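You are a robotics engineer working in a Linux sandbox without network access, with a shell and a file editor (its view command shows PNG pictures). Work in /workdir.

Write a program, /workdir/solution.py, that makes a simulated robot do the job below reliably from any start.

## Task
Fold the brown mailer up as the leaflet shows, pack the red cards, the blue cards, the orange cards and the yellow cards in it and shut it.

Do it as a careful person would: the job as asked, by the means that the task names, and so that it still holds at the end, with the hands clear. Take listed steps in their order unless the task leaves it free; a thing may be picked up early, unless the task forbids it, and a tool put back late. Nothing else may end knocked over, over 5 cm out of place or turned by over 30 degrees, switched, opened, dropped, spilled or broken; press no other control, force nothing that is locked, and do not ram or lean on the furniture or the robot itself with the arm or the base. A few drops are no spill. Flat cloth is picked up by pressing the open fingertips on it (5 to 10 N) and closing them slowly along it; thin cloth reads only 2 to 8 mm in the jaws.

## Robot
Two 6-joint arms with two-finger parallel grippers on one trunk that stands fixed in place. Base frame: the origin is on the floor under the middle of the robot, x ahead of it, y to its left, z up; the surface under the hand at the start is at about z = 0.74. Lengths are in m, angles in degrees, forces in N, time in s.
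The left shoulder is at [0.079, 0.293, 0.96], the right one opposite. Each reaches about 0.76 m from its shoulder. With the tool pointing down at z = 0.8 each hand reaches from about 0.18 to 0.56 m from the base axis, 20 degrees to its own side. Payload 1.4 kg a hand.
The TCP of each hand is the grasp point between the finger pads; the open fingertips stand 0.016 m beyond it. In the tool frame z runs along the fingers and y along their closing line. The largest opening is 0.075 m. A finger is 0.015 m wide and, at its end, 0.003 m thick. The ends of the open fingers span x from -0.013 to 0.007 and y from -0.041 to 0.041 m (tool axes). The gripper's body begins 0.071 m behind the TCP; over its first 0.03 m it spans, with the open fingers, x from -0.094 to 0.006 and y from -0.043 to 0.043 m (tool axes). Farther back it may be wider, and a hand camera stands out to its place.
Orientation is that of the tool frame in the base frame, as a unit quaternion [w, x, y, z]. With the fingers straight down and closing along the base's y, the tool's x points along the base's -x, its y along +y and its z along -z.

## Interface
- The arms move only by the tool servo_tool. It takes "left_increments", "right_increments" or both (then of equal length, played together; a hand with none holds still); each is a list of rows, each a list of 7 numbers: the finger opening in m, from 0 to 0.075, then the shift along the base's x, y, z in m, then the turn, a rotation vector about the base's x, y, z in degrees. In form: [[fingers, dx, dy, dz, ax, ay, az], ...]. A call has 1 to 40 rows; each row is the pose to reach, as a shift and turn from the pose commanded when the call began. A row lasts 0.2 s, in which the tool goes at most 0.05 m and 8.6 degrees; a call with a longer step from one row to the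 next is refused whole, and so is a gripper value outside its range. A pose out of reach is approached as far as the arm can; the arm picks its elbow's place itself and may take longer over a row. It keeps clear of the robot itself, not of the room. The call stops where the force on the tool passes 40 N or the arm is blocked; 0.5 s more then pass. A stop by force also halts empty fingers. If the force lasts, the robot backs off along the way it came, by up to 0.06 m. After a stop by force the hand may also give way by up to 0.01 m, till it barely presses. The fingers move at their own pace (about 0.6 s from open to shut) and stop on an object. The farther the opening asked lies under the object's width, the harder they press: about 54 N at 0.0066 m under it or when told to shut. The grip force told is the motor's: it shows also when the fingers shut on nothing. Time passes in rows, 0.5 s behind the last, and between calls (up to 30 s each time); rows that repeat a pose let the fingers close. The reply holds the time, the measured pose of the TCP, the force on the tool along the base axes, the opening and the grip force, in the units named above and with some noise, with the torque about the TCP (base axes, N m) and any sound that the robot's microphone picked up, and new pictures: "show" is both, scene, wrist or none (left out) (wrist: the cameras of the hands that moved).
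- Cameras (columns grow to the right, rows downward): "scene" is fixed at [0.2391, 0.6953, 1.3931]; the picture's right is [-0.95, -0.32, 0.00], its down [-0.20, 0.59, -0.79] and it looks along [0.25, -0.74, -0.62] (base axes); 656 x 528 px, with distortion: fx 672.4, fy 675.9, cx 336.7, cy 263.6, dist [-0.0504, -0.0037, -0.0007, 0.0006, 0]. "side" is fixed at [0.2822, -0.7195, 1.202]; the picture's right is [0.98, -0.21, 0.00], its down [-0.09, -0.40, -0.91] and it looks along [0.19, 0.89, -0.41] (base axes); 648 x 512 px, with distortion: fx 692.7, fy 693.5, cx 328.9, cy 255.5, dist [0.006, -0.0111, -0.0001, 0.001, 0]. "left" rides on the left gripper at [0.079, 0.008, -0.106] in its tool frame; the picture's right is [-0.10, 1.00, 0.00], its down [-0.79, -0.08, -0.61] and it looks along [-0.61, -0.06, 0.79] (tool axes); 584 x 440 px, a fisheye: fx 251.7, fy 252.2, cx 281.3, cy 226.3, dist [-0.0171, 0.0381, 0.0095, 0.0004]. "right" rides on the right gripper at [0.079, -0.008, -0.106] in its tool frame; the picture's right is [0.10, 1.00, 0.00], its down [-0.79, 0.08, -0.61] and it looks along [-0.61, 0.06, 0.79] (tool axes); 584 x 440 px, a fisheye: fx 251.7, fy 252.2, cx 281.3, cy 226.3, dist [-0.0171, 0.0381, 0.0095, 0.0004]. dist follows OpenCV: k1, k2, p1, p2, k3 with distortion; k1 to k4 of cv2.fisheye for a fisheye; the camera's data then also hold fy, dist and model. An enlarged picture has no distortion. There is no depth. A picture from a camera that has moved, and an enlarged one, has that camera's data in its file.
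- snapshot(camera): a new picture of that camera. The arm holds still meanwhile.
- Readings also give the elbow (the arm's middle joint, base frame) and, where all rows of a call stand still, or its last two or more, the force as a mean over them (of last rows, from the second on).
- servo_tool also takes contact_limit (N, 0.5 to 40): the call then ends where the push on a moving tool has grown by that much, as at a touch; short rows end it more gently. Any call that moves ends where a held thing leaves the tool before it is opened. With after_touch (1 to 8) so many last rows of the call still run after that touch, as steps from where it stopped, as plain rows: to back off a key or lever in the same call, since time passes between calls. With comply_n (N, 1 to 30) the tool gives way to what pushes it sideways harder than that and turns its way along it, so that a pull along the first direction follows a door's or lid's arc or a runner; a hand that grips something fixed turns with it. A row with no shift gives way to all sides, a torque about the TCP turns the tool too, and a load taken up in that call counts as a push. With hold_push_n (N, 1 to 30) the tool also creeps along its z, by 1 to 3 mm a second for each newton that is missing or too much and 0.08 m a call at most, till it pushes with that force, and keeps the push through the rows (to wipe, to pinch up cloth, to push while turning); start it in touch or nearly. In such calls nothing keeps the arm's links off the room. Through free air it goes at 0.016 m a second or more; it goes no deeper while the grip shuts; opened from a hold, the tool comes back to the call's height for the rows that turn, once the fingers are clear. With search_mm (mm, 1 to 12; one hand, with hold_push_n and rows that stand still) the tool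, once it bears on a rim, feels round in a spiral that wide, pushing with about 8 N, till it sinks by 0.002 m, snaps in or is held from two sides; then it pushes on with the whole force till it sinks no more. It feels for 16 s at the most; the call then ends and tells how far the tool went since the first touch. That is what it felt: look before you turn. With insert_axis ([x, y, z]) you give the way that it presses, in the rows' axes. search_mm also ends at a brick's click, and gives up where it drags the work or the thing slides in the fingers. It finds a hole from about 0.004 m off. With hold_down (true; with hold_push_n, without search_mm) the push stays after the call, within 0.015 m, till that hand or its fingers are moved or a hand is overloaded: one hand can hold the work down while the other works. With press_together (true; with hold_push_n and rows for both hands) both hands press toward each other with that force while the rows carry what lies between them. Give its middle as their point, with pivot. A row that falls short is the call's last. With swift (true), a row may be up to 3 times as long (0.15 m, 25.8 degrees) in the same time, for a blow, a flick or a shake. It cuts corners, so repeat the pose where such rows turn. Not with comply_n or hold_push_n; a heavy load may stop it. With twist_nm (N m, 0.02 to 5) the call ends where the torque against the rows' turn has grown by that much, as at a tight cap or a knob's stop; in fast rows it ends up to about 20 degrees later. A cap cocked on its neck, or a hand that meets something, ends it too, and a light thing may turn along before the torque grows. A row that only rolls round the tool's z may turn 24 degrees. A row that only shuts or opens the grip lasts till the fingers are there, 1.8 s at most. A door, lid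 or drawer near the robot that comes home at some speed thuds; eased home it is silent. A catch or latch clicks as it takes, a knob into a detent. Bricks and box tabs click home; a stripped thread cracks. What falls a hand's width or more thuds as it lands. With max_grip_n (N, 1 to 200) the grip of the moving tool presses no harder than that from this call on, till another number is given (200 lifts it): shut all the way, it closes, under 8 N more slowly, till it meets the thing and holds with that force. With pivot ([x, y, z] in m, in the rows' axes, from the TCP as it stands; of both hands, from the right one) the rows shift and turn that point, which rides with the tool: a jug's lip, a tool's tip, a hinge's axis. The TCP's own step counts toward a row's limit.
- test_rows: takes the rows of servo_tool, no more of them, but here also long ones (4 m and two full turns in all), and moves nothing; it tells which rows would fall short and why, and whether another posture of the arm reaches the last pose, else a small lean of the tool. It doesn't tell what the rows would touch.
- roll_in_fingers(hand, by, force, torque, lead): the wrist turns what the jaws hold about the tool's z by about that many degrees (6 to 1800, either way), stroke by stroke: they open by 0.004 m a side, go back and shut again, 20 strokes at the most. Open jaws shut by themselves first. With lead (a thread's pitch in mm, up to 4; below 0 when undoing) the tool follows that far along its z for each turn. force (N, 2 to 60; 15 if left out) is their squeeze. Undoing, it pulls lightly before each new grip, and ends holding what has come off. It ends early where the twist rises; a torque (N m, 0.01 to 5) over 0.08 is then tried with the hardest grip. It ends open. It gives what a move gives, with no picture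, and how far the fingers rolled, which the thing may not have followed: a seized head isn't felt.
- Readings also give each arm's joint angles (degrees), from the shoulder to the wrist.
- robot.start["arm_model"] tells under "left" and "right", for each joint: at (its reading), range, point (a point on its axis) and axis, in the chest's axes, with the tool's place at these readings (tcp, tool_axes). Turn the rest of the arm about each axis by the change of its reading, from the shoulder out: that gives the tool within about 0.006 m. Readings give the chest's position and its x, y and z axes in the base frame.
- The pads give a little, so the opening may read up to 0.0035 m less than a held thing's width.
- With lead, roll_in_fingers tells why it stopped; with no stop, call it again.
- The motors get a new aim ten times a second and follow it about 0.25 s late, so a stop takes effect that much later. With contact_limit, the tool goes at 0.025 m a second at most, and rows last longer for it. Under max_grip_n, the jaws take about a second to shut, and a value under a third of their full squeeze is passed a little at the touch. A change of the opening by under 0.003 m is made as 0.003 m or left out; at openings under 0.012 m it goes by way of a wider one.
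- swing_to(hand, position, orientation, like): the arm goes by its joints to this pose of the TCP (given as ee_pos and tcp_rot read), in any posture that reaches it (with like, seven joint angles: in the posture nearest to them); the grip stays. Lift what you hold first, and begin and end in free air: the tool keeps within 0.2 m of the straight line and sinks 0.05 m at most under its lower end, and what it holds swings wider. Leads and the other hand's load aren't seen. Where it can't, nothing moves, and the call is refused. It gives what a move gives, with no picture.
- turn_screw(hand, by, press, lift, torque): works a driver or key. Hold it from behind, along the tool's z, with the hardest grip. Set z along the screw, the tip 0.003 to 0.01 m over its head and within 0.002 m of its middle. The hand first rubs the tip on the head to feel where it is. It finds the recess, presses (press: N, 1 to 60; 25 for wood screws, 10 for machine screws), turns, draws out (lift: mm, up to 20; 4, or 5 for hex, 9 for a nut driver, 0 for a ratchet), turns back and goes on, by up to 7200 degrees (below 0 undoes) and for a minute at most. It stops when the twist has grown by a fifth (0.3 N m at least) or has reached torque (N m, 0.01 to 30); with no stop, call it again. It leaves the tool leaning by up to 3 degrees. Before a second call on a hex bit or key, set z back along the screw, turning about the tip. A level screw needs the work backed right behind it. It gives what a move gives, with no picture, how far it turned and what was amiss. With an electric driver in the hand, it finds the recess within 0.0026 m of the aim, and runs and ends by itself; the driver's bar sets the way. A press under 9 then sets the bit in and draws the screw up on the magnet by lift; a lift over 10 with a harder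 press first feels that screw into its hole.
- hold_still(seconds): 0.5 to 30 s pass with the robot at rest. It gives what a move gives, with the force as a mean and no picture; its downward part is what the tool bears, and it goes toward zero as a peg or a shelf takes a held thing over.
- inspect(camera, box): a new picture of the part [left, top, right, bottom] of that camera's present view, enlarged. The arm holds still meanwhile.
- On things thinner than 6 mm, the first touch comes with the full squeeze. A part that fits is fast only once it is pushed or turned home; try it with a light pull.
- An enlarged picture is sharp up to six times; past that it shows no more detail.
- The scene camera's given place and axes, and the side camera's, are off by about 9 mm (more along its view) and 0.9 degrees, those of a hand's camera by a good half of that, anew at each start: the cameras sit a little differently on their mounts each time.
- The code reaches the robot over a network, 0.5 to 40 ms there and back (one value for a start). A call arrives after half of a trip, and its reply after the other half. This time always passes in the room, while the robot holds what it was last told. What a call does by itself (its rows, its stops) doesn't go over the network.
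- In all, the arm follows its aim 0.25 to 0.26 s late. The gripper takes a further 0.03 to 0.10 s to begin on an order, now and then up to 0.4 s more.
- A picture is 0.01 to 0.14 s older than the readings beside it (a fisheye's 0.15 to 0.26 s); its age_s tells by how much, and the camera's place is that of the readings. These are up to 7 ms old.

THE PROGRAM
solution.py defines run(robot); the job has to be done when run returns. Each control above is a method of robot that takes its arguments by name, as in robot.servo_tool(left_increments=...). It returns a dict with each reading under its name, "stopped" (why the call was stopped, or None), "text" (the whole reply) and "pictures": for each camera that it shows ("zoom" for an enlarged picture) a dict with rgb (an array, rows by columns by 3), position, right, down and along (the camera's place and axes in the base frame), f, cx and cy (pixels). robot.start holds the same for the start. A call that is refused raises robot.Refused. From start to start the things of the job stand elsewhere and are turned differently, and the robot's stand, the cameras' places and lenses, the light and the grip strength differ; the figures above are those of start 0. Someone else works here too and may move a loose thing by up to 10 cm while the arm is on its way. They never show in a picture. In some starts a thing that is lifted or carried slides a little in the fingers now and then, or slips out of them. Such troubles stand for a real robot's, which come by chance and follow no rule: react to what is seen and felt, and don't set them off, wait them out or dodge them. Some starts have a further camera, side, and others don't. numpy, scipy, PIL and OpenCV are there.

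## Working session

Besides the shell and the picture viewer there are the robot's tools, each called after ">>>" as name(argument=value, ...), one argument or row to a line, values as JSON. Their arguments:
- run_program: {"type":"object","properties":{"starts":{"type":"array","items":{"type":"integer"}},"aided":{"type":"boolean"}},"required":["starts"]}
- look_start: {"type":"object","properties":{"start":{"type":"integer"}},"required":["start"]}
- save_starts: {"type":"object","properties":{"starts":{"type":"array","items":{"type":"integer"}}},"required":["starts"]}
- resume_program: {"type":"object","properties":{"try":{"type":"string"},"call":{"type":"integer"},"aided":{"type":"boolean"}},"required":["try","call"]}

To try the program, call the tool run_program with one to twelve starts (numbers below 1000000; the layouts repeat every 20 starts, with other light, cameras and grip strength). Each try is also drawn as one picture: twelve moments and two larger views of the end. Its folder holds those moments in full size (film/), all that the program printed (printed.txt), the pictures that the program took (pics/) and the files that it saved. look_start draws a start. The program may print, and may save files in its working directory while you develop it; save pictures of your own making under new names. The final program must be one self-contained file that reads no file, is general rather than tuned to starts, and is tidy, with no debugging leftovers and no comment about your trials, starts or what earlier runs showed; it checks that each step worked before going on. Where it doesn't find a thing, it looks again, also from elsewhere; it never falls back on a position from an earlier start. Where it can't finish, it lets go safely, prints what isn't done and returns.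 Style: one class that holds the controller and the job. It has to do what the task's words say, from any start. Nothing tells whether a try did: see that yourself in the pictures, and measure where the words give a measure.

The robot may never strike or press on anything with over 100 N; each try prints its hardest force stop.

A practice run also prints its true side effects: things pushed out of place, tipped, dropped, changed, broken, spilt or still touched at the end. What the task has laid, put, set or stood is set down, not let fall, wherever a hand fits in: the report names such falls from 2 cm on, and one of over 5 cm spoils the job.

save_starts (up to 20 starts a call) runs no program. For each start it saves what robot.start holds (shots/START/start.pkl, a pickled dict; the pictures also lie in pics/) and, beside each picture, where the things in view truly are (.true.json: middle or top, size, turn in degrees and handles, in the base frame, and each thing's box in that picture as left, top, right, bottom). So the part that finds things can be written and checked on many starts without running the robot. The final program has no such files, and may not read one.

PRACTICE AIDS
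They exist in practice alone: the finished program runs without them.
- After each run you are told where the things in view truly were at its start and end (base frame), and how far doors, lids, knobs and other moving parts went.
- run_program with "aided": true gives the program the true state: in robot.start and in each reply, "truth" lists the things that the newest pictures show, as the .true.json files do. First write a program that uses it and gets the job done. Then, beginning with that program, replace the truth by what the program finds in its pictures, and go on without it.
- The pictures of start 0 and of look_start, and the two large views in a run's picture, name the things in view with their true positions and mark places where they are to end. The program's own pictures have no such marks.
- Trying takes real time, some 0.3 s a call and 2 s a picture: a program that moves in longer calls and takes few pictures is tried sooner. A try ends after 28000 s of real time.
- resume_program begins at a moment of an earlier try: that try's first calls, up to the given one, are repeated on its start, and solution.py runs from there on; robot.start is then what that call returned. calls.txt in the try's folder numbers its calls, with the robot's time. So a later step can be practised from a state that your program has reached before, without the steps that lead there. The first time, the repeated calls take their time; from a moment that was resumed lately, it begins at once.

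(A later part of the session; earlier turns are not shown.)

>>> run_program(
  starts=[341,343,344,345,346,347,348,350,351,353,355,359],
)

```text
start 341: the program ran to its end; ended at 1528 s after 747 calls; force stops 0; side effects: none; picture: runs/133_start341/film.png
truly, at the start (base frame, m): brown mailer middle [0.238, -0.001, 0.741], turned -107.0 degrees; red cards middle [0.454, 0.152, 0.749], turned 26.0 degrees; brown mailer inside top [0.242, -0.002, 0.743], turned -107.0 degrees; blue cards middle [0.455, -0.247, 0.749], turned -8.0 degrees; orange cards middle [0.562, 0.211, 0.749], turned 115.0 degrees; yellow cards middle [0.541, -0.224, 0.749], turned 65.0 degrees; pink ticket roll middle [0.26, -0.432, 0.755], turned -15.0 degrees; pink ticket roll middle [0.188, -0.433, 0.755], turned -65.0 degrees; brown mailer left outer wall middle [0.273, 0.117, 0.741], turned to 0.0 degrees (shut 90.0, open 0.0); brown mailer left wall top middle [0.282, 0.148, 0.741], turned to 0.0 degrees (shut 90.0, open 0.0); brown mailer left back ear middle [0.36, 0.086, 0.741], turned to 0.0 degrees (shut 90.0, open 0.0); brown mailer left inner wall middle [0.291, 0.178, 0.741], turned to 0.0 degrees (shut 90.0, open 0.0); pink ticket roll middle [0.322, -0.388, 0.755], turned 10.0 degrees; pink ticket roll middle [0.256, -0.358, 0.755], turned -40.0 degrees; pink ticket roll middle [0.184, -0.36, 0.755], turned -90.0 degrees; brown mailer left front ear middle [0.184, 0.139, 0.741], turned to -0.0 degrees (shut 90.0, open 0.0)
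truly, at the end (base frame, m): brown mailer middle [0.405, 0.008, 0.741], turned -112.0 degrees; red cards middle [0.448, 0.029, 0.752], turned -22.0 degrees; brown mailer inside top [0.408, 0.007, 0.743], turned -112.0 degrees; blue cards middle [0.424, -0.034, 0.752], turned -21.0 degrees; orange cards middle [0.392, 0.051, 0.752], turned -23.0 degrees; yellow cards middle [0.368, -0.015, 0.752], turned 159.0 degrees; brown mailer right wall top middle [0.371, -0.076, 0.799], turned to 93.6 degrees (shut 90.0, open 0.0); brown mailer left wall top middle [0.438, 0.092, 0.799], turned to 92.7 degrees (shut 90.0, open 0.0); brown mailer left front ear middle [0.405, 0.105, 0.77], turned to 89.6 degrees (shut 90.0, open 0.0); brown mailer right back ear middle [0.404, -0.089, 0.769], turned to 89.6 degrees (shut 90.0, open 0.0); brown mailer right outer wall middle [0.37, -0.079, 0.771], turned to 89.5 degrees (shut 90.0, open 0.0); brown mailer right lid wing middle [0.375, -0.066, 0.776], turned to 95.0 degrees (shut 90.0, open 0.0); brown mailer right inner wall middle [0.373, -0.072, 0.771], turned to 85.7 degrees (shut 90.0, open 0.0); brown mailer left outer wall middle [0.439, 0.095, 0.771], turned to 89.5 degrees (shut 90.0, open 0.0); brown mailer left lid wing middle [0.435, 0.084, 0.776], turned to 89.8 degrees (shut 90.0, open 0.0); brown mailer left inner wall middle [0.437, 0.088, 0.771], turned to 86.6 degrees (shut 90.0, open 0.0)
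truly, parts that move: brown mailer left outer wall turns from 90 (shut) to 0 (open) degrees: 0 at the start, -0.1 to 90.4 on the way, 89.5 at the end; brown mailer left wall top turns from 90 (shut) to 0 (open) degrees: 0 at the start, 0 to 98.2 on the way, 92.7 at the end; brown mailer left back ear turns from 90 (shut) to 0 (open) degrees: 0 at the start, -6.2 to 150.6 on the way, 89.6 at the end; brown mailer left inner wall turns from 90 (shut) to 0 (open) degrees: 0 at the start, 0 to 108 on the way, 86.6 at the end; brown mailer left front ear turns from 90 (shut) to 0 (open) degrees: -0 at the start, -18.5 to 152.3 on the way, 89.6 at the end; brown mailer right back ear turns from 90 (shut) to 0 (open) degrees: 0 at the start, -6.2 to 150 on the way, 89.6 at the end; brown mailer right inner wall turns from 90 (shut) to 0 (open) degrees: 0 at the start, -0.1 to 110 on the way, 85.7 at the end; brown mailer right lid wing turns from 90 (shut) to 0 (open) degrees: 0 at the start, 0 to 159.3 on the way, 95 at the end
END call 747 t 1528

start 343: the program ran to its end; ended at 1559 s after 777 calls; force stops 0; side effects: none; picture: runs/133_start343/film.png
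truly, at the start (base frame, m): brown mailer middle [0.303, -0.045, 0.741], turned -98.0 degrees; red cards middle [0.448, 0.149, 0.749], turned -9.0 degrees; brown mailer inside top [0.307, -0.046, 0.743], turned -98.0 degrees; blue cards middle [0.426, -0.285, 0.749], turned -38.0 degrees; orange cards middle [0.575, 0.106, 0.749], turned -124.0 degrees; yellow cards middle [0.56, -0.302, 0.749], turned 21.0 degrees; brown mailer left wall top middle [0.324, 0.108, 0.741], turned to 0.0 degrees (shut 90.0, open 0.0); brown mailer left outer wall middle [0.32, 0.076, 0.741], turned to 0.0 degrees (shut 90.0, open 0.0); brown mailer left inner wall middle [0.328, 0.14, 0.741], turned to 0.0 degrees (shut 90.0, open 0.0); brown mailer right back ear middle [0.378, -0.175, 0.741], turned to 0.0 degrees (shut 90.0, open 0.0); brown mailer right inner wall middle [0.278, -0.23, 0.741], turned to 0.0 degrees (shut 90.0, open 0.0); brown mailer right wall top middle [0.282, -0.199, 0.741], turned to 0.0 degrees (shut 90.0, open 0.0); brown mailer right outer wall middle [0.286, -0.167, 0.741], turned to 0.0 degrees (shut 90.0, open 0.0); brown mailer left front ear middle [0.228, 0.084, 0.741], turned to -0.0 degrees (shut 90.0, open 0.0); brown mailer left back ear middle [0.41, 0.059, 0.741], turned to 0.0 degrees (shut 90.0, open 0.0); brown mailer right lid wing middle [0.473, -0.173, 0.741], turned to 0.0 degrees (shut 90.0, open 0.0)
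truly, at the end (base frame, m): brown mailer middle [0.41, -0.042, 0.741], turned -112.0 degrees; red cards middle [0.454, -0.023, 0.752], turned -23.0 degrees; brown mailer inside top [0.413, -0.044, 0.743], turned -112.0 degrees; blue cards middle [0.428, -0.086, 0.752], turned -23.0 degrees; orange cards middle [0.398, 0.0, 0.752], turned 158.0 degrees; yellow cards middle [0.373, -0.064, 0.752], turned 158.0 degrees; brown mailer right wall top middle [0.375, -0.126, 0.799], turned to 93.7 degrees (shut 90.0, open 0.0); brown mailer left wall top middle [0.444, 0.041, 0.799], turned to 93.7 degrees (shut 90.0, open 0.0); brown mailer left front ear middle [0.411, 0.054, 0.77], turned to 89.6 degrees (shut 90.0, open 0.0); brown mailer right back ear middle [0.408, -0.139, 0.769], turned to 89.6 degrees (shut 90.0, open 0.0); brown mailer right outer wall middle [0.374, -0.129, 0.771], turned to 89.5 degrees (shut 90.0, open 0.0); brown mailer right lid wing middle [0.379, -0.117, 0.776], turned to 94.1 degrees (shut 90.0, open 0.0); brown mailer right inner wall middle [0.377, -0.122, 0.771], turned to 85.6 degrees (shut 90.0, open 0.0); brown mailer left outer wall middle [0.445, 0.044, 0.771], turned to 89.5 degrees (shut 90.0, open 0.0); brown mailer left lid wing middle [0.441, 0.034, 0.776], turned to 89.6 degrees (shut 90.0, open 0.0); brown mailer left inner wall middle [0.443, 0.037, 0.771], turned to 85.6 degrees (shut 90.0, open 0.0)
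truly, parts that move: brown mailer left wall top turns from 90 (shut) to 0 (open) degrees: 0 at the start, 0 to 98.2 on the way, 93.7 at the end; brown mailer left outer wall turns from 90 (shut) to 0 (open) degrees: 0 at the start, -0.1 to 90.3 on the way, 89.5 at the end; brown mailer left inner wall turns from 90 (shut) to 0 (open) degrees: 0 at the start, -0.1 to 108.1 on the way, 85.6 at the end; brown mailer right back ear turns from 90 (shut) to 0 (open) degrees: 0 at the start, -4.1 to 150.5 on the way, 89.6 at the end; brown mailer right inner wall turns from 90 (shut) to 0 (open) degrees: 0 at the start, -0.1 to 110 on the way, 85.6 at the end; brown mailer right wall top turns from 90 (shut) to 0 (open) degrees: 0 at the start, 0 to 97.8 on the way, 93.7 at the end; brown mailer right outer wall turns from 90 (shut) to 0 (open) degrees: 0 at the start, -0.1 to 90 on the way, 89.5 at the end; brown mailer left front ear turns from 90 (shut) to 0 (open) degrees: -0 at the start, -15.9 to 153.5 on the way, 89.6 at the end
END call 777 t 1559

start 344: the program ran to its end; ended at 1642 s after 830 calls; force stops 0; side effects: none; picture: runs/133_start344/film.png
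truly, at the start (base frame, m): brown mailer middle [0.323, -0.071, 0.741], turned -75.0 degrees; red cards middle [0.392, 0.205, 0.749], turned 151.0 degrees; brown mailer inside top [0.326, -0.07, 0.743], turned -75.0 degrees; blue cards middle [0.552, -0.226, 0.749], turned -160.0 degrees; orange cards middle [0.581, 0.177, 0.749], turned 144.0 degrees; yellow cards middle [0.477, -0.23, 0.749], turned 0.0 degrees; brown mailer left wall top middle [0.283, 0.079, 0.741], turned to 0.0 degrees (shut 90.0, open 0.0); brown mailer left outer wall middle [0.291, 0.048, 0.741], turned to 0.0 degrees (shut 90.0, open 0.0); brown mailer left back ear middle [0.381, 0.068, 0.741], turned to 0.0 degrees (shut 90.0, open 0.0); brown mailer left inner wall middle [0.274, 0.11, 0.741], turned to 0.0 degrees (shut 90.0, open 0.0); pink ticket roll middle [0.26, -0.432, 0.755], turned -15.0 degrees; pink ticket roll middle [0.188, -0.433, 0.755], turned -65.0 degrees; brown mailer left front ear middle [0.203, 0.02, 0.741], turned to -0.0 degrees (shut 90.0, open 0.0); brown mailer left lid wing middle [0.476, 0.077, 0.741], turned to 0.0 degrees (shut 90.0, open 0.0); brown mailer back wall middle [0.413, -0.047, 0.741], turned to -0.0 degrees (shut 90.0, open 0.0); pink ticket roll middle [0.322, -0.388, 0.755], turned 10.0 degrees
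truly, at the end (base frame, m): brown mailer middle [0.407, 0.009, 0.741], turned -113.0 degrees; red cards middle [0.449, 0.033, 0.752], turned 157.0 degrees; brown mailer inside top [0.411, 0.008, 0.743], turned -113.0 degrees; blue cards middle [0.427, -0.032, 0.752], turned 158.0 degrees; orange cards middle [0.399, 0.055, 0.752], turned -22.0 degrees; yellow cards middle [0.378, -0.01, 0.752], turned -20.0 degrees; brown mailer right wall top middle [0.373, -0.074, 0.799], turned to 93.6 degrees (shut 90.0, open 0.0); brown mailer left wall top middle [0.442, 0.092, 0.799], turned to 91.2 degrees (shut 90.0, open 0.0); brown mailer left front ear middle [0.409, 0.106, 0.77], turned to 89.6 degrees (shut 90.0, open 0.0); brown mailer right back ear middle [0.405, -0.088, 0.769], turned to 89.6 degrees (shut 90.0, open 0.0); brown mailer right outer wall middle [0.372, -0.077, 0.771], turned to 89.5 degrees (shut 90.0, open 0.0); brown mailer right lid wing middle [0.376, -0.066, 0.776], turned to 93.1 degrees (shut 90.0, open 0.0); brown mailer right inner wall middle [0.374, -0.071, 0.771], turned to 85.7 degrees (shut 90.0, open 0.0); brown mailer left outer wall middle [0.443, 0.095, 0.771], turned to 89.5 degrees (shut 90.0, open 0.0); brown mailer left lid wing middle [0.439, 0.085, 0.776], turned to 89.5 degrees (shut 90.0, open 0.0); brown mailer left inner wall middle [0.441, 0.089, 0.771], turned to 88.1 degrees (shut 90.0, open 0.0)
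truly, parts that move: brown mailer left wall top turns from 90 (shut) to 0 (open) degrees: 0 at the start, -0.5 to 97.9 on the way, 91.2 at the end; brown mailer left outer wall turns from 90 (shut) to 0 (open) degrees: 0 at the start, -0.1 to 90.4 on the way, 89.5 at the end; brown mailer left back ear turns from 90 (shut) to 0 (open) degrees: 0 at the start, -7.6 to 152.4 on the way, 89.6 at the end; brown mailer left inner wall turns from 90 (shut) to 0 (open) degrees: 0 at the start, 0 to 108 on the way, 88.1 at the end; brown mailer left front ear turns from 90 (shut) to 0 (open) degrees: -0 at the start, -22.9 to 151.5 on the way, 89.6 at the end; brown mailer left lid wing turns from 90 (shut) to 0 (open) degrees: 0 at the start, 0 to 155.3 on the way, 89.5 at the end; brown mailer back wall turns from 90 (shut) to 0 (open) degrees: -0 at the start, -0 to 138.4 on the way, 90.7 at the end; brown mailer right inner wall turns from 90 (shut) to 0 (open) degrees: 0 at the start, 0 to 109.6 on the way, 85.7 at the end
END call 830 t 1642

start 345: the program ran to its end; ended at 1522 s after 743 calls; force stops 0; side effects: none; picture: runs/133_start345/film.png
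truly, at the start (base frame, m): brown mailer middle [0.296, 0.005, 0.741], turned -88.0 degrees; red cards middle [0.421, 0.218, 0.749], turned 1.0 degrees; brown mailer inside top [0.3, 0.005, 0.743], turned -88.0 degrees; blue cards middle [0.458, -0.214, 0.749], turned -128.0 degrees; orange cards middle [0.586, 0.201, 0.749], turned 42.0 degrees; yellow cards middle [0.581, -0.212, 0.749], turned 127.0 degrees; pink ticket roll middle [0.31, -0.432, 0.755], turned -15.0 degrees; pink ticket roll middle [0.238, -0.433, 0.755], turned -65.0 degrees; pink ticket roll middle [0.372, -0.388, 0.755], turned 10.0 degrees; pink ticket roll middle [0.306, -0.358, 0.755], turned -40.0 degrees; brown mailer left outer wall middle [0.293, 0.128, 0.741], turned to 0.0 degrees (shut 90.0, open 0.0); brown mailer left wall top middle [0.292, 0.16, 0.741], turned to 0.0 degrees (shut 90.0, open 0.0); pink ticket roll middle [0.234, -0.36, 0.755], turned -90.0 degrees; brown mailer left inner wall middle [0.291, 0.192, 0.741], turned to 0.0 degrees (shut 90.0, open 0.0); brown mailer left back ear middle [0.385, 0.126, 0.741], turned to 0.0 degrees (shut 90.0, open 0.0); brown mailer left front ear middle [0.201, 0.121, 0.741], turned to -0.0 degrees (shut 90.0, open 0.0)
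truly, at the end (base frame, m): brown mailer middle [0.404, 0.008, 0.741], turned -111.0 degrees; red cards middle [0.447, 0.029, 0.752], turned -20.0 degrees; brown mailer inside top [0.408, 0.007, 0.743], turned -111.0 degrees; blue cards middle [0.423, -0.036, 0.752], turned -21.0 degrees; orange cards middle [0.391, 0.054, 0.752], turned -20.0 degrees; yellow cards middle [0.366, -0.012, 0.752], turned 159.0 degrees; brown mailer right wall top middle [0.372, -0.076, 0.799], turned to 93.6 degrees (shut 90.0, open 0.0); brown mailer left wall top middle [0.437, 0.093, 0.799], turned to 92.0 degrees (shut 90.0, open 0.0); brown mailer left front ear middle [0.403, 0.105, 0.77], turned to 89.6 degrees (shut 90.0, open 0.0); brown mailer right back ear middle [0.405, -0.088, 0.769], turned to 89.6 degrees (shut 90.0, open 0.0); brown mailer right outer wall middle [0.371, -0.079, 0.771], turned to 89.5 degrees (shut 90.0, open 0.0); brown mailer right lid wing middle [0.376, -0.066, 0.776], turned to 97.4 degrees (shut 90.0, open 0.0); brown mailer right inner wall middle [0.374, -0.072, 0.771], turned to 85.7 degrees (shut 90.0, open 0.0); brown mailer left outer wall middle [0.438, 0.096, 0.771], turned to 89.5 degrees (shut 90.0, open 0.0); brown mailer left lid wing middle [0.433, 0.085, 0.776], turned to 89.7 degrees (shut 90.0, open 0.0); brown mailer left inner wall middle [0.435, 0.089, 0.771], turned to 87.3 degrees (shut 90.0, open 0.0)
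truly, parts that move: brown mailer left outer wall turns from 90 (shut) to 0 (open) degrees: 0 at the start, -0.1 to 90.4 on the way, 89.5 at the end; brown mailer left wall top turns from 90 (shut) to 0 (open) degrees: 0 at the start, 0 to 98.1 on the way, 92 at the end; brown mailer left inner wall turns from 90 (shut) to 0 (open) degrees: 0 at the start, 0 to 108.4 on the way, 87.3 at the end; brown mailer left back ear turns from 90 (shut) to 0 (open) degrees: 0 at the start, -6.6 to 151.5 on the way, 89.6 at the end; brown mailer left front ear turns from 90 (shut) to 0 (open) degrees: -0 at the start, -11.8 to 151.5 on the way, 89.6 at the end; brown mailer right inner wall turns from 90 (shut) to 0 (open) degrees: 0 at the start, -0.1 to 110.2 on the way, 85.7 at the end; brown mailer right wall top turns from 90 (shut) to 0 (open) degrees: 0 at the start, -0.5 to 94.9 on the way, 93.6 at the end; brown mailer right outer wall turns from 90 (shut) to 0 (open) degrees: 0 at the start, 0 to 90 on the way, 89.5 at the end
END call 743 t 1522

start 346: the program ran to its end; ended at 1479 s after 736 calls; force stops 0; side effects: none; picture: runs/133_start346/film.png
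truly, at the start (base frame, m): brown mailer middle [0.275, 0.029, 0.741], turned -93.0 degrees; red cards middle [0.435, 0.255, 0.749], turned -2.0 degrees; brown mailer inside top [0.279, 0.029, 0.743], turned -93.0 degrees; blue cards middle [0.39, -0.21, 0.749], turned 102.0 degrees; orange cards middle [0.548, 0.232, 0.749], turned -80.0 degrees; yellow cards middle [0.532, -0.204, 0.749], turned 90.0 degrees; pink ticket roll middle [0.26, -0.382, 0.755], turned -15.0 degrees; pink ticket roll middle [0.322, -0.338, 0.755], turned 10.0 degrees; pink ticket roll middle [0.188, -0.383, 0.755], turned -65.0 degrees; peg stand middle [0.447, -0.34, 0.767], turned -90.0 degrees; pink ticket roll middle [0.256, -0.308, 0.755], turned -40.0 degrees; pink ticket roll middle [0.184, -0.31, 0.755], turned -90.0 degrees; brown mailer left inner wall middle [0.285, 0.216, 0.741], turned to 0.0 degrees (shut 90.0, open 0.0); brown mailer left wall top middle [0.283, 0.184, 0.741], turned to 0.0 degrees (shut 90.0, open 0.0); brown mailer left outer wall middle [0.282, 0.152, 0.741], turned to 0.0 degrees (shut 90.0, open 0.0); brown mailer left front ear middle [0.19, 0.153, 0.741], turned to -0.0 degrees (shut 90.0, open 0.0)
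truly, at the end (base frame, m): brown mailer middle [0.401, 0.055, 0.741], turned -110.0 degrees; red cards middle [0.445, 0.073, 0.752], turned -20.0 degrees; brown mailer inside top [0.404, 0.053, 0.743], turned -110.0 degrees; blue cards middle [0.42, 0.01, 0.752], turned 159.0 degrees; orange cards middle [0.392, 0.099, 0.752], turned 160.0 degrees; yellow cards middle [0.367, 0.036, 0.752], turned 160.0 degrees; brown mailer right wall top middle [0.369, -0.03, 0.799], turned to 93.6 degrees (shut 90.0, open 0.0); brown mailer left wall top middle [0.432, 0.139, 0.799], turned to 94.0 degrees (shut 90.0, open 0.0); brown mailer right back ear middle [0.402, -0.042, 0.769], turned to 89.6 degrees (shut 90.0, open 0.0); brown mailer right outer wall middle [0.368, -0.033, 0.771], turned to 89.5 degrees (shut 90.0, open 0.0); brown mailer right lid wing middle [0.372, -0.021, 0.776], turned to 93.5 degrees (shut 90.0, open 0.0); brown mailer right inner wall middle [0.371, -0.026, 0.771], turned to 85.7 degrees (shut 90.0, open 0.0); brown mailer left outer wall middle [0.433, 0.142, 0.771], turned to 89.5 degrees (shut 90.0, open 0.0); brown mailer left lid wing middle [0.429, 0.132, 0.776], turned to 89.6 degrees (shut 90.0, open 0.0); brown mailer left inner wall middle [0.431, 0.136, 0.77], turned to 85.2 degrees (shut 90.0, open 0.0); brown mailer left back ear middle [0.465, 0.127, 0.769], turned to 89.6 degrees (shut 90.0, open 0.0)
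truly, parts that move: brown mailer left inner wall turns from 90 (shut) to 0 (open) degrees: 0 at the start, 0 to 103.3 on the way, 85.2 at the end; brown mailer left wall top turns from 90 (shut) to 0 (open) degrees: 0 at the start, -0.6 to 98.2 on the way, 94 at the end; brown mailer left outer wall turns from 90 (shut) to 0 (open) degrees: 0 at the start, -0.1 to 90.3 on the way, 89.5 at the end; brown mailer left front ear turns from 90 (shut) to 0 (open) degrees: -0 at the start, -26.7 to 152.1 on the way, 89.6 at the end; brown mailer right inner wall turns from 90 (shut) to 0 (open) degrees: 0 at the start, -0.1 to 110.9 on the way, 85.7 at the end; brown mailer right wall top turns from 90 (shut) to 0 (open) degrees: 0 at the start, -0.5 to 96 on the way, 93.6 at the end; brown mailer left back ear turns from 90 (shut) to 0 (open) degrees: 0 at the start, -7.8 to 148.3 on the way, 89.6 at the end; brown mailer left lid wing turns from 90 (shut) to 0 (open) degrees: 0 at the start, 0 to 162 on the way, 89.6 at the end
END call 736 t 1478

start 347: the program ran to its end; ended at 1508 s after 736 calls; force stops 0; side effects: none; picture: runs/133_start347/film.png
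truly, at the start (base frame, m): brown mailer middle [0.251, -0.001, 0.741], turned -96.0 degrees; red cards middle [0.397, 0.191, 0.749], turned 131.0 degrees; brown mailer inside top [0.255, -0.002, 0.743], turned -96.0 degrees; blue cards middle [0.539, -0.239, 0.749], turned 11.0 degrees; orange cards middle [0.536, 0.184, 0.749], turned -150.0 degrees; yellow cards middle [0.403, -0.216, 0.749], turned -94.0 degrees; brown mailer left back ear middle [0.354, 0.107, 0.741], turned to 0.0 degrees (shut 90.0, open 0.0); brown mailer right back ear middle [0.331, -0.128, 0.741], turned to 0.0 degrees (shut 90.0, open 0.0); brown mailer left wall top middle [0.266, 0.153, 0.741], turned to 0.0 degrees (shut 90.0, open 0.0); brown mailer left inner wall middle [0.269, 0.184, 0.741], turned to 0.0 degrees (shut 90.0, open 0.0); brown mailer right lid wing middle [0.426, -0.123, 0.741], turned to 0.0 degrees (shut 90.0, open 0.0); brown mailer left outer wall middle [0.263, 0.12, 0.741], turned to 0.0 degrees (shut 90.0, open 0.0); brown mailer left lid wing middle [0.446, 0.083, 0.741], turned to 0.0 degrees (shut 90.0, open 0.0); brown mailer right wall top middle [0.236, -0.156, 0.741], turned to 0.0 degrees (shut 90.0, open 0.0); brown mailer right inner wall middle [0.233, -0.187, 0.741], turned to 0.0 degrees (shut 90.0, open 0.0); brown mailer right outer wall middle [0.239, -0.123, 0.741], turned to 0.0 degrees (shut 90.0, open 0.0)
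truly, at the end (base frame, m): brown mailer middle [0.396, 0.004, 0.741], turned -110.0 degrees; red cards middle [0.438, 0.028, 0.752], turned -20.0 degrees; brown mailer inside top [0.399, 0.002, 0.743], turned -110.0 degrees; blue cards middle [0.415, -0.037, 0.752], turned -20.0 degrees; orange cards middle [0.381, 0.051, 0.752], turned 161.0 degrees; yellow cards middle [0.362, -0.016, 0.752], turned -20.0 degrees; brown mailer right wall top middle [0.365, -0.081, 0.799], turned to 93.8 degrees (shut 90.0, open 0.0); brown mailer left wall top middle [0.427, 0.088, 0.799], turned to 93.9 degrees (shut 90.0, open 0.0); brown mailer right back ear middle [0.397, -0.093, 0.769], turned to 89.6 degrees (shut 90.0, open 0.0); brown mailer right outer wall middle [0.363, -0.084, 0.771], turned to 89.5 degrees (shut 90.0, open 0.0); brown mailer right lid wing middle [0.367, -0.072, 0.776], turned to 93.2 degrees (shut 90.0, open 0.0); brown mailer right inner wall middle [0.366, -0.077, 0.771], turned to 85.5 degrees (shut 90.0, open 0.0); brown mailer left outer wall middle [0.428, 0.091, 0.771], turned to 89.5 degrees (shut 90.0, open 0.0); brown mailer left lid wing middle [0.424, 0.081, 0.776], turned to 89.5 degrees (shut 90.0, open 0.0); brown mailer left inner wall middle [0.425, 0.085, 0.771], turned to 85.3 degrees (shut 90.0, open 0.0); brown mailer left back ear middle [0.46, 0.076, 0.769], turned to 89.6 degrees (shut 90.0, open 0.0)
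truly, parts that move: brown mailer left back ear turns from 90 (shut) to 0 (open) degrees: 0 at the start, -7.7 to 146.2 on the way, 89.6 at the end; brown mailer right back ear turns from 90 (shut) to 0 (open) degrees: 0 at the start, -7.7 to 151.4 on the way, 89.6 at the end; brown mailer left wall top turns from 90 (shut) to 0 (open) degrees: 0 at the start, 0 to 96.8 on the way, 93.9 at the end; brown mailer left inner wall turns from 90 (shut) to 0 (open) degrees: 0 at the start, 0 to 100.6 on the way, 85.3 at the end; brown mailer right lid wing turns from 90 (shut) to 0 (open) degrees: 0 at the start, 0 to 156.5 on the way, 93.2 at the end; brown mailer left outer wall turns from 90 (shut) to 0 (open) degrees: 0 at the start, -0.1 to 90 on the way, 89.5 at the end; brown mailer left lid wing turns from 90 (shut) to 0 (open) degrees: 0 at the start, 0 to 161.7 on the way, 89.5 at the end; brown mailer right wall top turns from 90 (shut) to 0 (open) degrees: 0 at the start, 0 to 97.7 on the way, 93.8 at the end
END call 736 t 1508

start 348: the program ran to its end; ended at 1552 s after 770 calls; force stops 0; side effects: none; picture: runs/133_start348/film.png
truly, at the start (base frame, m): brown mailer middle [0.303, 0.028, 0.741], turned -94.0 degrees; red cards middle [0.372, 0.279, 0.749], turned 81.0 degrees; brown mailer inside top [0.307, 0.028, 0.743], turned -94.0 degrees; blue cards middle [0.43, -0.209, 0.749], turned -3.0 degrees; orange cards middle [0.527, 0.233, 0.749], turned 88.0 degrees; yellow cards middle [0.503, -0.177, 0.749], turned -23.0 degrees; brown mailer right outer wall middle [0.294, -0.094, 0.741], turned to 0.0 degrees (shut 90.0, open 0.0); brown mailer left outer wall middle [0.313, 0.15, 0.741], turned to 0.0 degrees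 (shut 90.0, open 0.0); brown mailer right wall top middle [0.291, -0.127, 0.741], turned to 0.0 degrees (shut 90.0, open 0.0); brown mailer left wall top middle [0.316, 0.182, 0.741], turned to 0.0 degrees (shut 90.0, open 0.0); brown mailer right back ear middle [0.386, -0.097, 0.741], turned to 0.0 degrees (shut 90.0, open 0.0); brown mailer right inner wall middle [0.289, -0.158, 0.741], turned to 0.0 degrees (shut 90.0, open 0.0); brown mailer left inner wall middle [0.318, 0.214, 0.741], turned to 0.0 degrees (shut 90.0, open 0.0); brown mailer left front ear middle [0.221, 0.153, 0.741], turned to -0.0 degrees (shut 90.0, open 0.0); brown mailer left back ear middle [0.404, 0.139, 0.741], turned to 0.0 degrees (shut 90.0, open 0.0); brown mailer right front ear middle [0.203, -0.083, 0.741], turned to -0.0 degrees (shut 90.0, open 0.0)
truly, at the end (base frame, m): brown mailer middle [0.388, 0.063, 0.741], turned -112.0 degrees; red cards middle [0.432, 0.084, 0.752], turned -21.0 degrees; brown mailer inside top [0.391, 0.061, 0.743], turned -112.0 degrees; blue cards middle [0.407, 0.02, 0.752], turned -21.0 degrees; orange cards middle [0.377, 0.103, 0.752], turned -22.0 degrees; yellow cards middle [0.353, 0.039, 0.752], turned -22.0 degrees; brown mailer right wall top middle [0.354, -0.021, 0.799], turned to 93.6 degrees (shut 90.0, open 0.0); brown mailer left wall top middle [0.422, 0.146, 0.799], turned to 92.4 degrees (shut 90.0, open 0.0); brown mailer right back ear middle [0.386, -0.034, 0.769], turned to 89.6 degrees (shut 90.0, open 0.0); brown mailer right outer wall middle [0.353, -0.024, 0.771], turned to 89.5 degrees (shut 90.0, open 0.0); brown mailer left front ear middle [0.388, 0.16, 0.77], turned to 89.6 degrees (shut 90.0, open 0.0);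 brown mailer right lid wing middle [0.357, -0.011, 0.776], turned to 95.5 degrees (shut 90.0, open 0.0); brown mailer right inner wall middle [0.355, -0.017, 0.771], turned to 85.7 degrees (shut 90.0, open 0.0); brown mailer right front ear middle [0.321, -0.008, 0.77], turned to 89.6 degrees (shut 90.0, open 0.0); brown mailer left outer wall middle [0.423, 0.149, 0.771], turned to 89.5 degrees (shut 90.0, open 0.0); brown mailer left lid wing middle [0.418, 0.139, 0.776], turned to 89.8 degrees (shut 90.0, open 0.0)
truly, parts that move: brown mailer right outer wall turns from 90 (shut) to 0 (open) degrees: 0 at the start, -0.1 to 90 on the way, 89.5 at the end; brown mailer left outer wall turns from 90 (shut) to 0 (open) degrees: 0 at the start, -0.1 to 90.4 on the way, 89.5 at the end; brown mailer right wall top turns from 90 (shut) to 0 (open) degrees: 0 at the start, 0 to 98 on the way, 93.6 at the end; brown mailer left wall top turns from 90 (shut) to 0 (open) degrees: 0 at the start, 0 to 98.2 on the way, 92.4 at the end; brown mailer right back ear turns from 90 (shut) to 0 (open) degrees: 0 at the start, -7.6 to 153.6 on the way, 89.6 at the end; brown mailer right inner wall turns from 90 (shut) to 0 (open) degrees: 0 at the start, -0.1 to 109.8 on the way, 85.7 at the end; brown mailer left inner wall turns from 90 (shut) to 0 (open) degrees: 0 at the start, 0 to 99.5 on the way, 86.9 at the end; brown mailer left front ear turns from 90 (shut) to 0 (open) degrees: -0 at the start, -26 to 151.1 on the way, 89.6 at the end
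END call 770 t 1552

start 350: the program ran to its end; ended at 1475 s after 680 calls; force stops 4, the hardest at 45 N; side effects: none; picture: runs/133_start350/film.png
truly, at the start (base frame, m): brown mailer middle [0.265, 0.075, 0.741], turned -88.0 degrees; red cards middle [0.388, 0.308, 0.749], turned -22.0 degrees; brown mailer inside top [0.269, 0.075, 0.743], turned -88.0 degrees; blue cards middle [0.381, -0.148, 0.749], turned -12.0 degrees; orange cards middle [0.5, 0.298, 0.749], turned 40.0 degrees; yellow cards middle [0.553, -0.079, 0.749], turned -168.0 degrees; brown mailer right outer wall middle [0.27, -0.048, 0.741], turned to 0.0 degrees (shut 90.0, open 0.0); brown mailer right wall top middle [0.271, -0.08, 0.741], turned to 0.0 degrees (shut 90.0, open 0.0); brown mailer right inner wall middle [0.272, -0.112, 0.741], turned to 0.0 degrees (shut 90.0, open 0.0); brown mailer right front ear middle [0.178, -0.047, 0.741], turned to -0.0 degrees (shut 90.0, open 0.0); brown mailer right back ear middle [0.361, -0.041, 0.741], turned to 0.0 degrees (shut 90.0, open 0.0); brown mailer front wall middle [0.173, 0.071, 0.741], turned to 0.0 degrees (shut 90.0, open 0.0); brown mailer left inner wall middle [0.259, 0.261, 0.741], turned to 0.0 degrees (shut 90.0, open 0.0); brown mailer left wall top middle [0.26, 0.229, 0.741], turned to 0.0 degrees (shut 90.0, open 0.0); brown mailer back wall middle [0.358, 0.078, 0.741], turned to -0.0 degrees (shut 90.0, open 0.0); brown mailer left outer wall middle [0.261, 0.197, 0.741], turned to 0.0 degrees (shut 90.0, open 0.0)
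truly, at the end (base frame, m): brown mailer middle [0.401, 0.104, 0.741], turned -93.0 degrees; red cards middle [0.561, 0.343, 0.749], turned -91.0 degrees; brown mailer inside top [0.405, 0.103, 0.743], turned -93.0 degrees; blue cards middle [0.576, -0.185, 0.749], turned -91.0 degrees; orange cards middle [0.504, 0.301, 0.749], turned 31.0 degrees; yellow cards middle [0.502, -0.122, 0.749], turned 88.0 degrees; brown mailer right inner wall middle [0.395, -0.01, 0.811], turned to 61.9 degrees (shut 90.0, open 0.0); brown mailer left front ear middle [0.369, 0.197, 0.771], turned to 87.1 degrees (shut 90.0, open 0.0); brown mailer right wall top middle [0.394, -0.029, 0.788], turned to 26.3 degrees (shut 90.0, open 0.0); brown mailer left back ear middle [0.45, 0.191, 0.776], turned to 89.1 degrees (shut 90.0, open 0.0); brown mailer left outer wall middle [0.407, 0.226, 0.742], turned to 0.0 degrees (shut 90.0, open 0.0); brown mailer left wall top middle [0.409, 0.258, 0.742], turned to -0.0 degrees (shut 90.0, open 0.0); brown mailer left inner wall middle [0.411, 0.289, 0.747], turned to 11.6 degrees (shut 90.0, open 0.0); brown mailer right outer wall middle [0.395, -0.009, 0.763], turned to 48.0 degrees (shut 90.0, open 0.0); brown mailer right front ear middle [0.359, 0.015, 0.771], turned to 88.0 degrees (shut 90.0, open 0.0); brown mailer right back ear middle [0.44, 0.01, 0.776], turned to 88.1 degrees (shut 90.0, open 0.0)
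truly, parts that move: brown mailer right outer wall turns from 90 (shut) to 0 (open) degrees: 0 at the start, -0.1 to 89.5 on the way, 48 at the end; brown mailer right wall top turns from 90 (shut) to 0 (open) degrees: 0 at the start, -0.8 to 48.7 on the way, 26.3 at the end; brown mailer right inner wall turns from 90 (shut) to 0 (open) degrees: 0 at the start, -0.1 to 117.1 on the way, 61.9 at the end; brown mailer right front ear turns from 90 (shut) to 0 (open) degrees: -0 at the start, -24.9 to 149 on the way, 88 at the end; brown mailer right back ear turns from 90 (shut) to 0 (open) degrees: 0 at the start, -7.4 to 147.6 on the way, 88.1 at the end; brown mailer front wall turns from 90 (shut) to 0 (open) degrees: 0 at the start, 0 to 145.1 on the way, 86.9 at the end; brown mailer left inner wall turns from 90 (shut) to 0 (open) degrees: 0 at the start, -0.1 to 36.3 on the way, 11.6 at the end; brown mailer left wall top turns from 90 (shut) to 0 (open) degrees: 0 at the start, -0.5 to 6.9 on the way, -0 at the end
SETBACK 680 j.build_sides([RIGHT]) a side wall does not latch
END call 680 t 1474

start 351: the program ran to its end; ended at 1518 s after 771 calls; force stops 0; side effects: none; picture: runs/133_start351/film.png
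truly, at the start (base frame, m): brown mailer middle [0.397, 0.07, 0.741], turned -78.0 degrees; red cards middle [0.483, 0.324, 0.749], turned 120.0 degrees; brown mailer inside top [0.401, 0.071, 0.743], turned -78.0 degrees; blue cards middle [0.544, -0.142, 0.749], turned -18.0 degrees; orange cards middle [0.629, 0.314, 0.749], turned -76.0 degrees; yellow cards middle [0.688, -0.086, 0.749], turned 73.0 degrees; pink ticket roll middle [0.338, -0.333, 0.755], turned -65.0 degrees; pink ticket roll middle [0.41, -0.332, 0.755], turned -15.0 degrees; pink ticket roll middle [0.334, -0.26, 0.755], turned -90.0 degrees; pink ticket roll middle [0.406, -0.258, 0.755], turned -40.0 degrees; pink ticket roll middle [0.472, -0.288, 0.755], turned 10.0 degrees; brown mailer left inner wall middle [0.357, 0.253, 0.741], turned to 0.0 degrees (shut 90.0, open 0.0); brown mailer left wall top middle [0.363, 0.222, 0.741], turned to 0.0 degrees (shut 90.0, open 0.0); peg stand middle [0.597, -0.29, 0.767], turned -90.0 degrees; brown mailer left front ear middle [0.282, 0.166, 0.741], turned to -0.0 degrees (shut 90.0, open 0.0); brown mailer left outer wall middle [0.37, 0.19, 0.741], turned to 0.0 degrees (shut 90.0, open 0.0)
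truly, at the end (base frame, m): brown mailer middle [0.407, 0.075, 0.741], turned -113.0 degrees; red cards middle [0.45, 0.093, 0.752], turned -22.0 degrees; brown mailer inside top [0.411, 0.074, 0.743], turned -113.0 degrees; blue cards middle [0.426, 0.03, 0.752], turned -22.0 degrees; orange cards middle [0.395, 0.116, 0.752], turned 158.0 degrees; yellow cards middle [0.37, 0.051, 0.752], turned 158.0 degrees; brown mailer left wall top middle [0.442, 0.158, 0.799], turned to 91.3 degrees (shut 90.0, open 0.0); brown mailer right wall top middle [0.372, -0.008, 0.799], turned to 93.6 degrees (shut 90.0, open 0.0); brown mailer left front ear middle [0.409, 0.172, 0.77], turned to 89.6 degrees (shut 90.0, open 0.0); brown mailer right back ear middle [0.405, -0.022, 0.769], turned to 89.6 degrees (shut 90.0, open 0.0); brown mailer left lid wing middle [0.438, 0.151, 0.776], turned to 89.7 degrees (shut 90.0, open 0.0); brown mailer left outer wall middle [0.443, 0.162, 0.771], turned to 89.5 degrees (shut 90.0, open 0.0); brown mailer right outer wall middle [0.371, -0.011, 0.771], turned to 89.5 degrees (shut 90.0, open 0.0); brown mailer left inner wall middle [0.44, 0.155, 0.771], turned to 88.0 degrees (shut 90.0, open 0.0); brown mailer right lid wing middle [0.376, 0.001, 0.776], turned to 95.8 degrees (shut 90.0, open 0.0); brown mailer right inner wall middle [0.374, -0.005, 0.771], turned to 85.7 degrees (shut 90.0, open 0.0)
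truly, parts that move: brown mailer left inner wall turns from 90 (shut) to 0 (open) degrees: 0 at the start, -0.1 to 106.6 on the way, 88 at the end; brown mailer left wall top turns from 90 (shut) to 0 (open) degrees: 0 at the start, -0.5 to 98.2 on the way, 91.3 at the end; brown mailer left front ear turns from 90 (shut) to 0 (open) degrees: -0 at the start, -22.5 to 148.1 on the way, 89.6 at the end; brown mailer left outer wall turns from 90 (shut) to 0 (open) degrees: 0 at the start, -0.1 to 89.9 on the way, 89.5 at the end; brown mailer right front ear turns from 90 (shut) to 0 (open) degrees: -0 at the start, -22.5 to 152.7 on the way, 89.6 at the end; brown mailer left back ear turns from 90 (shut) to 0 (open) degrees: 0 at the start, -4.8 to 145.3 on the way, 89.6 at the end; brown mailer back wall turns from 90 (shut) to 0 (open) degrees: -0 at the start, -0.1 to 137 on the way, 90.7 at the end; brown mailer left lid wing turns from 90 (shut) to 0 (open) degrees: 0 at the start, 0 to 157.6 on the way, 89.7 at the end
END call 771 t 1518

start 353: the program ran to its end; ended at 1538 s after 761 calls; force stops 0; side effects: none; picture: runs/133_start353/film.png
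truly, at the start (base frame, m): brown mailer middle [0.257, 0.038, 0.741], turned -88.0 degrees; red cards middle [0.448, 0.262, 0.749], turned 26.0 degrees; brown mailer inside top [0.261, 0.039, 0.743], turned -88.0 degrees; blue cards middle [0.54, -0.14, 0.749], turned -15.0 degrees; orange cards middle [0.552, 0.206, 0.749], turned 173.0 degrees; yellow cards middle [0.422, -0.175, 0.749], turned 21.0 degrees; brown mailer left back ear middle [0.344, 0.16, 0.741], turned to 0.0 degrees (shut 90.0, open 0.0); brown mailer left lid wing middle [0.439, 0.149, 0.741], turned to 0.0 degrees (shut 90.0, open 0.0); brown mailer left outer wall middle [0.252, 0.161, 0.741], turned to 0.0 degrees (shut 90.0, open 0.0); brown mailer left wall top middle [0.251, 0.193, 0.741], turned to 0.0 degrees (shut 90.0, open 0.0); brown mailer left inner wall middle [0.25, 0.225, 0.741], turned to 0.0 degrees (shut 90.0, open 0.0); pink ticket roll middle [0.26, -0.382, 0.755], turned -15.0 degrees; brown mailer back wall middle [0.35, 0.042, 0.741], turned to -0.0 degrees (shut 90.0, open 0.0); pink ticket roll middle [0.322, -0.338, 0.755], turned 10.0 degrees; brown mailer lid middle [0.442, 0.046, 0.741], turned to -0.0 degrees (shut 90.0, open 0.0); peg stand middle [0.447, -0.34, 0.767], turned -90.0 degrees
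truly, at the end (base frame, m): brown mailer middle [0.4, 0.059, 0.741], turned -112.0 degrees; red cards middle [0.444, 0.077, 0.752], turned -21.0 degrees; brown mailer inside top [0.404, 0.057, 0.743], turned -112.0 degrees; blue cards middle [0.419, 0.013, 0.752], turned -23.0 degrees; orange cards middle [0.39, 0.102, 0.752], turned 158.0 degrees; yellow cards middle [0.365, 0.038, 0.752], turned -22.0 degrees; brown mailer right wall top middle [0.367, -0.025, 0.799], turned to 93.6 degrees (shut 90.0, open 0.0); brown mailer left wall top middle [0.434, 0.142, 0.799], turned to 92.6 degrees (shut 90.0, open 0.0); brown mailer left front ear middle [0.401, 0.156, 0.77], turned to 89.6 degrees (shut 90.0, open 0.0); brown mailer right back ear middle [0.399, -0.038, 0.769], turned to 89.6 degrees (shut 90.0, open 0.0); brown mailer right outer wall middle [0.366, -0.028, 0.771], turned to 89.5 degrees (shut 90.0, open 0.0); brown mailer right lid wing middle [0.37, -0.016, 0.776], turned to 94.2 degrees (shut 90.0, open 0.0); brown mailer right inner wall middle [0.368, -0.022, 0.771], turned to 85.7 degrees (shut 90.0, open 0.0); brown mailer left outer wall middle [0.435, 0.145, 0.771], turned to 89.5 degrees (shut 90.0, open 0.0); brown mailer left lid wing middle [0.431, 0.135, 0.776], turned to 90.1 degrees (shut 90.0, open 0.0); brown mailer left inner wall middle [0.433, 0.139, 0.771], turned to 86.7 degrees (shut 90.0, open 0.0)
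truly, parts that move: brown mailer left back ear turns from 90 (shut) to 0 (open) degrees: 0 at the start, -9 to 150.8 on the way, 89.6 at the end; brown mailer left lid wing turns from 90 (shut) to 0 (open) degrees: 0 at the start, 0 to 158 on the way, 90.1 at the end; brown mailer left outer wall turns from 90 (shut) to 0 (open) degrees: 0 at the start, -0.1 to 90.4 on the way, 89.5 at the end; brown mailer left wall top turns from 90 (shut) to 0 (open) degrees: 0 at the start, -0.6 to 98.1 on the way, 92.6 at the end; brown mailer left inner wall turns from 90 (shut) to 0 (open) degrees: 0 at the start, -0.1 to 107.4 on the way, 86.7 at the end; brown mailer back wall turns from 90 (shut) to 0 (open) degrees: -0 at the start, -0.1 to 139 on the way, 90.8 at the end; brown mailer lid turns from 90 (shut) to 0 (open) degrees: -0 at the start, -126.3 to 91.1 on the way, 91.1 at the end; brown mailer right inner wall turns from 90 (shut) to 0 (open) degrees: 0 at the start, -0.1 to 110.5 on the way, 85.7 at the end
END call 761 t 1538

start 355: the program ran to its end; ended at 1582 s after 769 calls; force stops 0; side effects: none; picture: runs/133_start355/film.png
truly, at the start (base frame, m): brown mailer middle [0.242, 0.133, 0.741], turned -92.0 degrees; red cards middle [0.399, 0.29, 0.749], turned 0.0 degrees; brown mailer inside top [0.246, 0.133, 0.743], turned -92.0 degrees; blue cards middle [0.432, -0.102, 0.749], turned 28.0 degrees; orange cards middle [0.512, 0.303, 0.749], turned 155.0 degrees; yellow cards middle [0.576, -0.145, 0.749], turned -7.0 degrees; brown mailer left back ear middle [0.338, 0.248, 0.741], turned to 0.0 degrees (shut 90.0, open 0.0); brown mailer left outer wall middle [0.247, 0.256, 0.741], turned to 0.0 degrees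 (shut 90.0, open 0.0); brown mailer back wall middle [0.335, 0.13, 0.741], turned to -0.0 degrees (shut 90.0, open 0.0); brown mailer left wall top middle [0.248, 0.288, 0.741], turned to 0.0 degrees (shut 90.0, open 0.0); brown mailer left lid wing middle [0.432, 0.23, 0.741], turned to 0.0 degrees (shut 90.0, open 0.0); brown mailer left inner wall middle [0.249, 0.32, 0.741], turned to 0.0 degrees (shut 90.0, open 0.0); brown mailer lid middle [0.427, 0.127, 0.741], turned to -0.0 degrees (shut 90.0, open 0.0); pink ticket roll middle [0.26, -0.332, 0.755], turned -15.0 degrees; pink ticket roll middle [0.322, -0.288, 0.755], turned 10.0 degrees; peg stand middle [0.447, -0.29, 0.767], turned -90.0 degrees
truly, at the end (base frame, m): brown mailer middle [0.389, 0.08, 0.741], turned -111.0 degrees; red cards middle [0.433, 0.1, 0.752], turned -22.0 degrees; brown mailer inside top [0.393, 0.078, 0.743], turned -111.0 degrees; blue cards middle [0.407, 0.036, 0.752], turned -21.0 degrees; orange cards middle [0.375, 0.119, 0.752], turned -21.0 degrees; yellow cards middle [0.351, 0.052, 0.752], turned -21.0 degrees; brown mailer right wall top middle [0.357, -0.004, 0.799], turned to 93.6 degrees (shut 90.0, open 0.0); brown mailer left wall top middle [0.422, 0.164, 0.799], turned to 93.1 degrees (shut 90.0, open 0.0); brown mailer right back ear middle [0.389, -0.017, 0.769], turned to 89.6 degrees (shut 90.0, open 0.0); brown mailer right outer wall middle [0.355, -0.008, 0.771], turned to 89.5 degrees (shut 90.0, open 0.0); brown mailer left lid wing middle [0.419, 0.156, 0.776], turned to 89.8 degrees (shut 90.0, open 0.0); brown mailer left outer wall middle [0.423, 0.167, 0.771], turned to 89.5 degrees (shut 90.0, open 0.0); brown mailer right lid wing middle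 [0.36, 0.005, 0.776], turned to 95.4 degrees (shut 90.0, open 0.0); brown mailer right inner wall middle [0.358, -0.001, 0.771], turned to 85.7 degrees (shut 90.0, open 0.0); brown mailer left inner wall middle [0.421, 0.16, 0.771], turned to 86.2 degrees (shut 90.0, open 0.0); brown mailer left back ear middle [0.455, 0.151, 0.769], turned to 89.6 degrees (shut 90.0, open 0.0)
truly, parts that move: brown mailer left back ear turns from 90 (shut) to 0 (open) degrees: 0 at the start, -9 to 153.4 on the way, 89.6 at the end; brown mailer left outer wall turns from 90 (shut) to 0 (open) degrees: 0 at the start, -0.1 to 90.4 on the way, 89.5 at the end; brown mailer back wall turns from 90 (shut) to 0 (open) degrees: -0 at the start, -0 to 139 on the way, 91 at the end; brown mailer left wall top turns from 90 (shut) to 0 (open) degrees: 0 at the start, 0 to 98.3 on the way, 93.1 at the end; brown mailer left lid wing turns from 90 (shut) to 0 (open) degrees: 0 at the start, 0 to 161.4 on the way, 89.8 at the end; brown mailer left inner wall turns from 90 (shut) to 0 (open) degrees: 0 at the start, 0 to 107.2 on the way, 86.2 at the end; brown mailer lid turns from 90 (shut) to 0 (open) degrees: -0 at the start, -126.3 to 91.1 on the way, 91.1 at the end; brown mailer tuck flap turns from 90 (shut) to 0 (open) degrees: -0 at the start, -0 to 121.8 on the way, 88.5 at the end
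END call 769 t 1582

start 359: the program ran to its end; ended at 1608 s after 801 calls; force stops 0; side effects: none; picture: runs/133_start359/film.png
truly, at the start (base frame, m): brown mailer middle [0.326, 0.06, 0.741], turned -113.0 degrees; red cards middle [0.569, 0.188, 0.749], turned -108.0 degrees; brown mailer inside top [0.33, 0.059, 0.743], turned -113.0 degrees; blue cards middle [0.342, -0.214, 0.749], turned -77.0 degrees; orange cards middle [0.705, 0.225, 0.749], turned -75.0 degrees; yellow cards middle [0.568, -0.185, 0.749], turned -153.0 degrees; brown mailer left front ear middle [0.289, 0.205, 0.741], turned to -0.0 degrees (shut 90.0, open 0.0); brown mailer left outer wall middle [0.375, 0.173, 0.741], turned to 0.0 degrees (shut 90.0, open 0.0); brown mailer left wall top middle [0.388, 0.202, 0.741], turned to 0.0 degrees (shut 90.0, open 0.0); brown mailer left inner wall middle [0.401, 0.232, 0.741], turned to 0.0 degrees (shut 90.0, open 0.0); pink ticket roll middle [0.31, -0.382, 0.755], turned -15.0 degrees; pink ticket roll middle [0.238, -0.383, 0.755], turned -65.0 degrees; brown mailer left back ear middle [0.458, 0.132, 0.741], turned to 0.0 degrees (shut 90.0, open 0.0); brown mailer front wall middle [0.241, 0.097, 0.741], turned to 0.0 degrees (shut 90.0, open 0.0); pink ticket roll middle [0.372, -0.338, 0.755], turned 10.0 degrees; pink ticket roll middle [0.306, -0.308, 0.755], turned -40.0 degrees
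truly, at the end (base frame, m): brown mailer middle [0.4, 0.056, 0.741], turned -111.0 degrees; red cards middle [0.445, 0.078, 0.752], turned 159.0 degrees; brown mailer inside top [0.404, 0.055, 0.743], turned -111.0 degrees; blue cards middle [0.422, 0.014, 0.752], turned -20.0 degrees; orange cards middle [0.39, 0.1, 0.752], turned 159.0 degrees; yellow cards middle [0.368, 0.033, 0.752], turned -19.0 degrees; brown mailer right wall top middle [0.368, -0.028, 0.799], turned to 93.6 degrees (shut 90.0, open 0.0); brown mailer left wall top middle [0.433, 0.14, 0.799], turned to 91.3 degrees (shut 90.0, open 0.0); brown mailer left front ear middle [0.399, 0.153, 0.77], turned to 89.6 degrees (shut 90.0, open 0.0); brown mailer right back ear middle [0.4, -0.041, 0.769], turned to 89.6 degrees (shut 90.0, open 0.0); brown mailer right outer wall middle [0.366, -0.031, 0.771], turned to 89.5 degrees (shut 90.0, open 0.0); brown mailer right lid wing middle [0.371, -0.019, 0.776], turned to 94.4 degrees (shut 90.0, open 0.0); brown mailer right inner wall middle [0.369, -0.025, 0.771], turned to 85.7 degrees (shut 90.0, open 0.0); brown mailer left outer wall middle [0.434, 0.143, 0.771], turned to 89.5 degrees (shut 90.0, open 0.0); brown mailer left lid wing middle [0.43, 0.133, 0.776], turned to 89.8 degrees (shut 90.0, open 0.0); brown mailer left inner wall middle [0.431, 0.137, 0.771], turned to 88.0 degrees (shut 90.0, open 0.0)
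truly, parts that move: brown mailer left front ear turns from 90 (shut) to 0 (open) degrees: -0 at the start, -17.6 to 147.9 on the way, 89.6 at the end; brown mailer left outer wall turns from 90 (shut) to 0 (open) degrees: 0 at the start, 0 to 90.4 on the way, 89.5 at the end; brown mailer left wall top turns from 90 (shut) to 0 (open) degrees: 0 at the start, -0.5 to 98 on the way, 91.3 at the end; brown mailer left inner wall turns from 90 (shut) to 0 (open) degrees: 0 at the start, 0 to 108.6 on the way, 88 at the end; brown mailer left back ear turns from 90 (shut) to 0 (open) degrees: 0 at the start, -9.2 to 152.9 on the way, 89.6 at the end; brown mailer front wall turns from 90 (shut) to 0 (open) degrees: 0 at the start, 0 to 142.8 on the way, 89.4 at the end; brown mailer right inner wall turns from 90 (shut) to 0 (open) degrees: 0 at the start, 0 to 109.7 on the way, 85.7 at the end; brown mailer right wall top turns from 90 (shut) to 0 (open) degrees: 0 at the start, 0 to 95.3 on the way, 93.6 at the end
END call 801 t 1608
```

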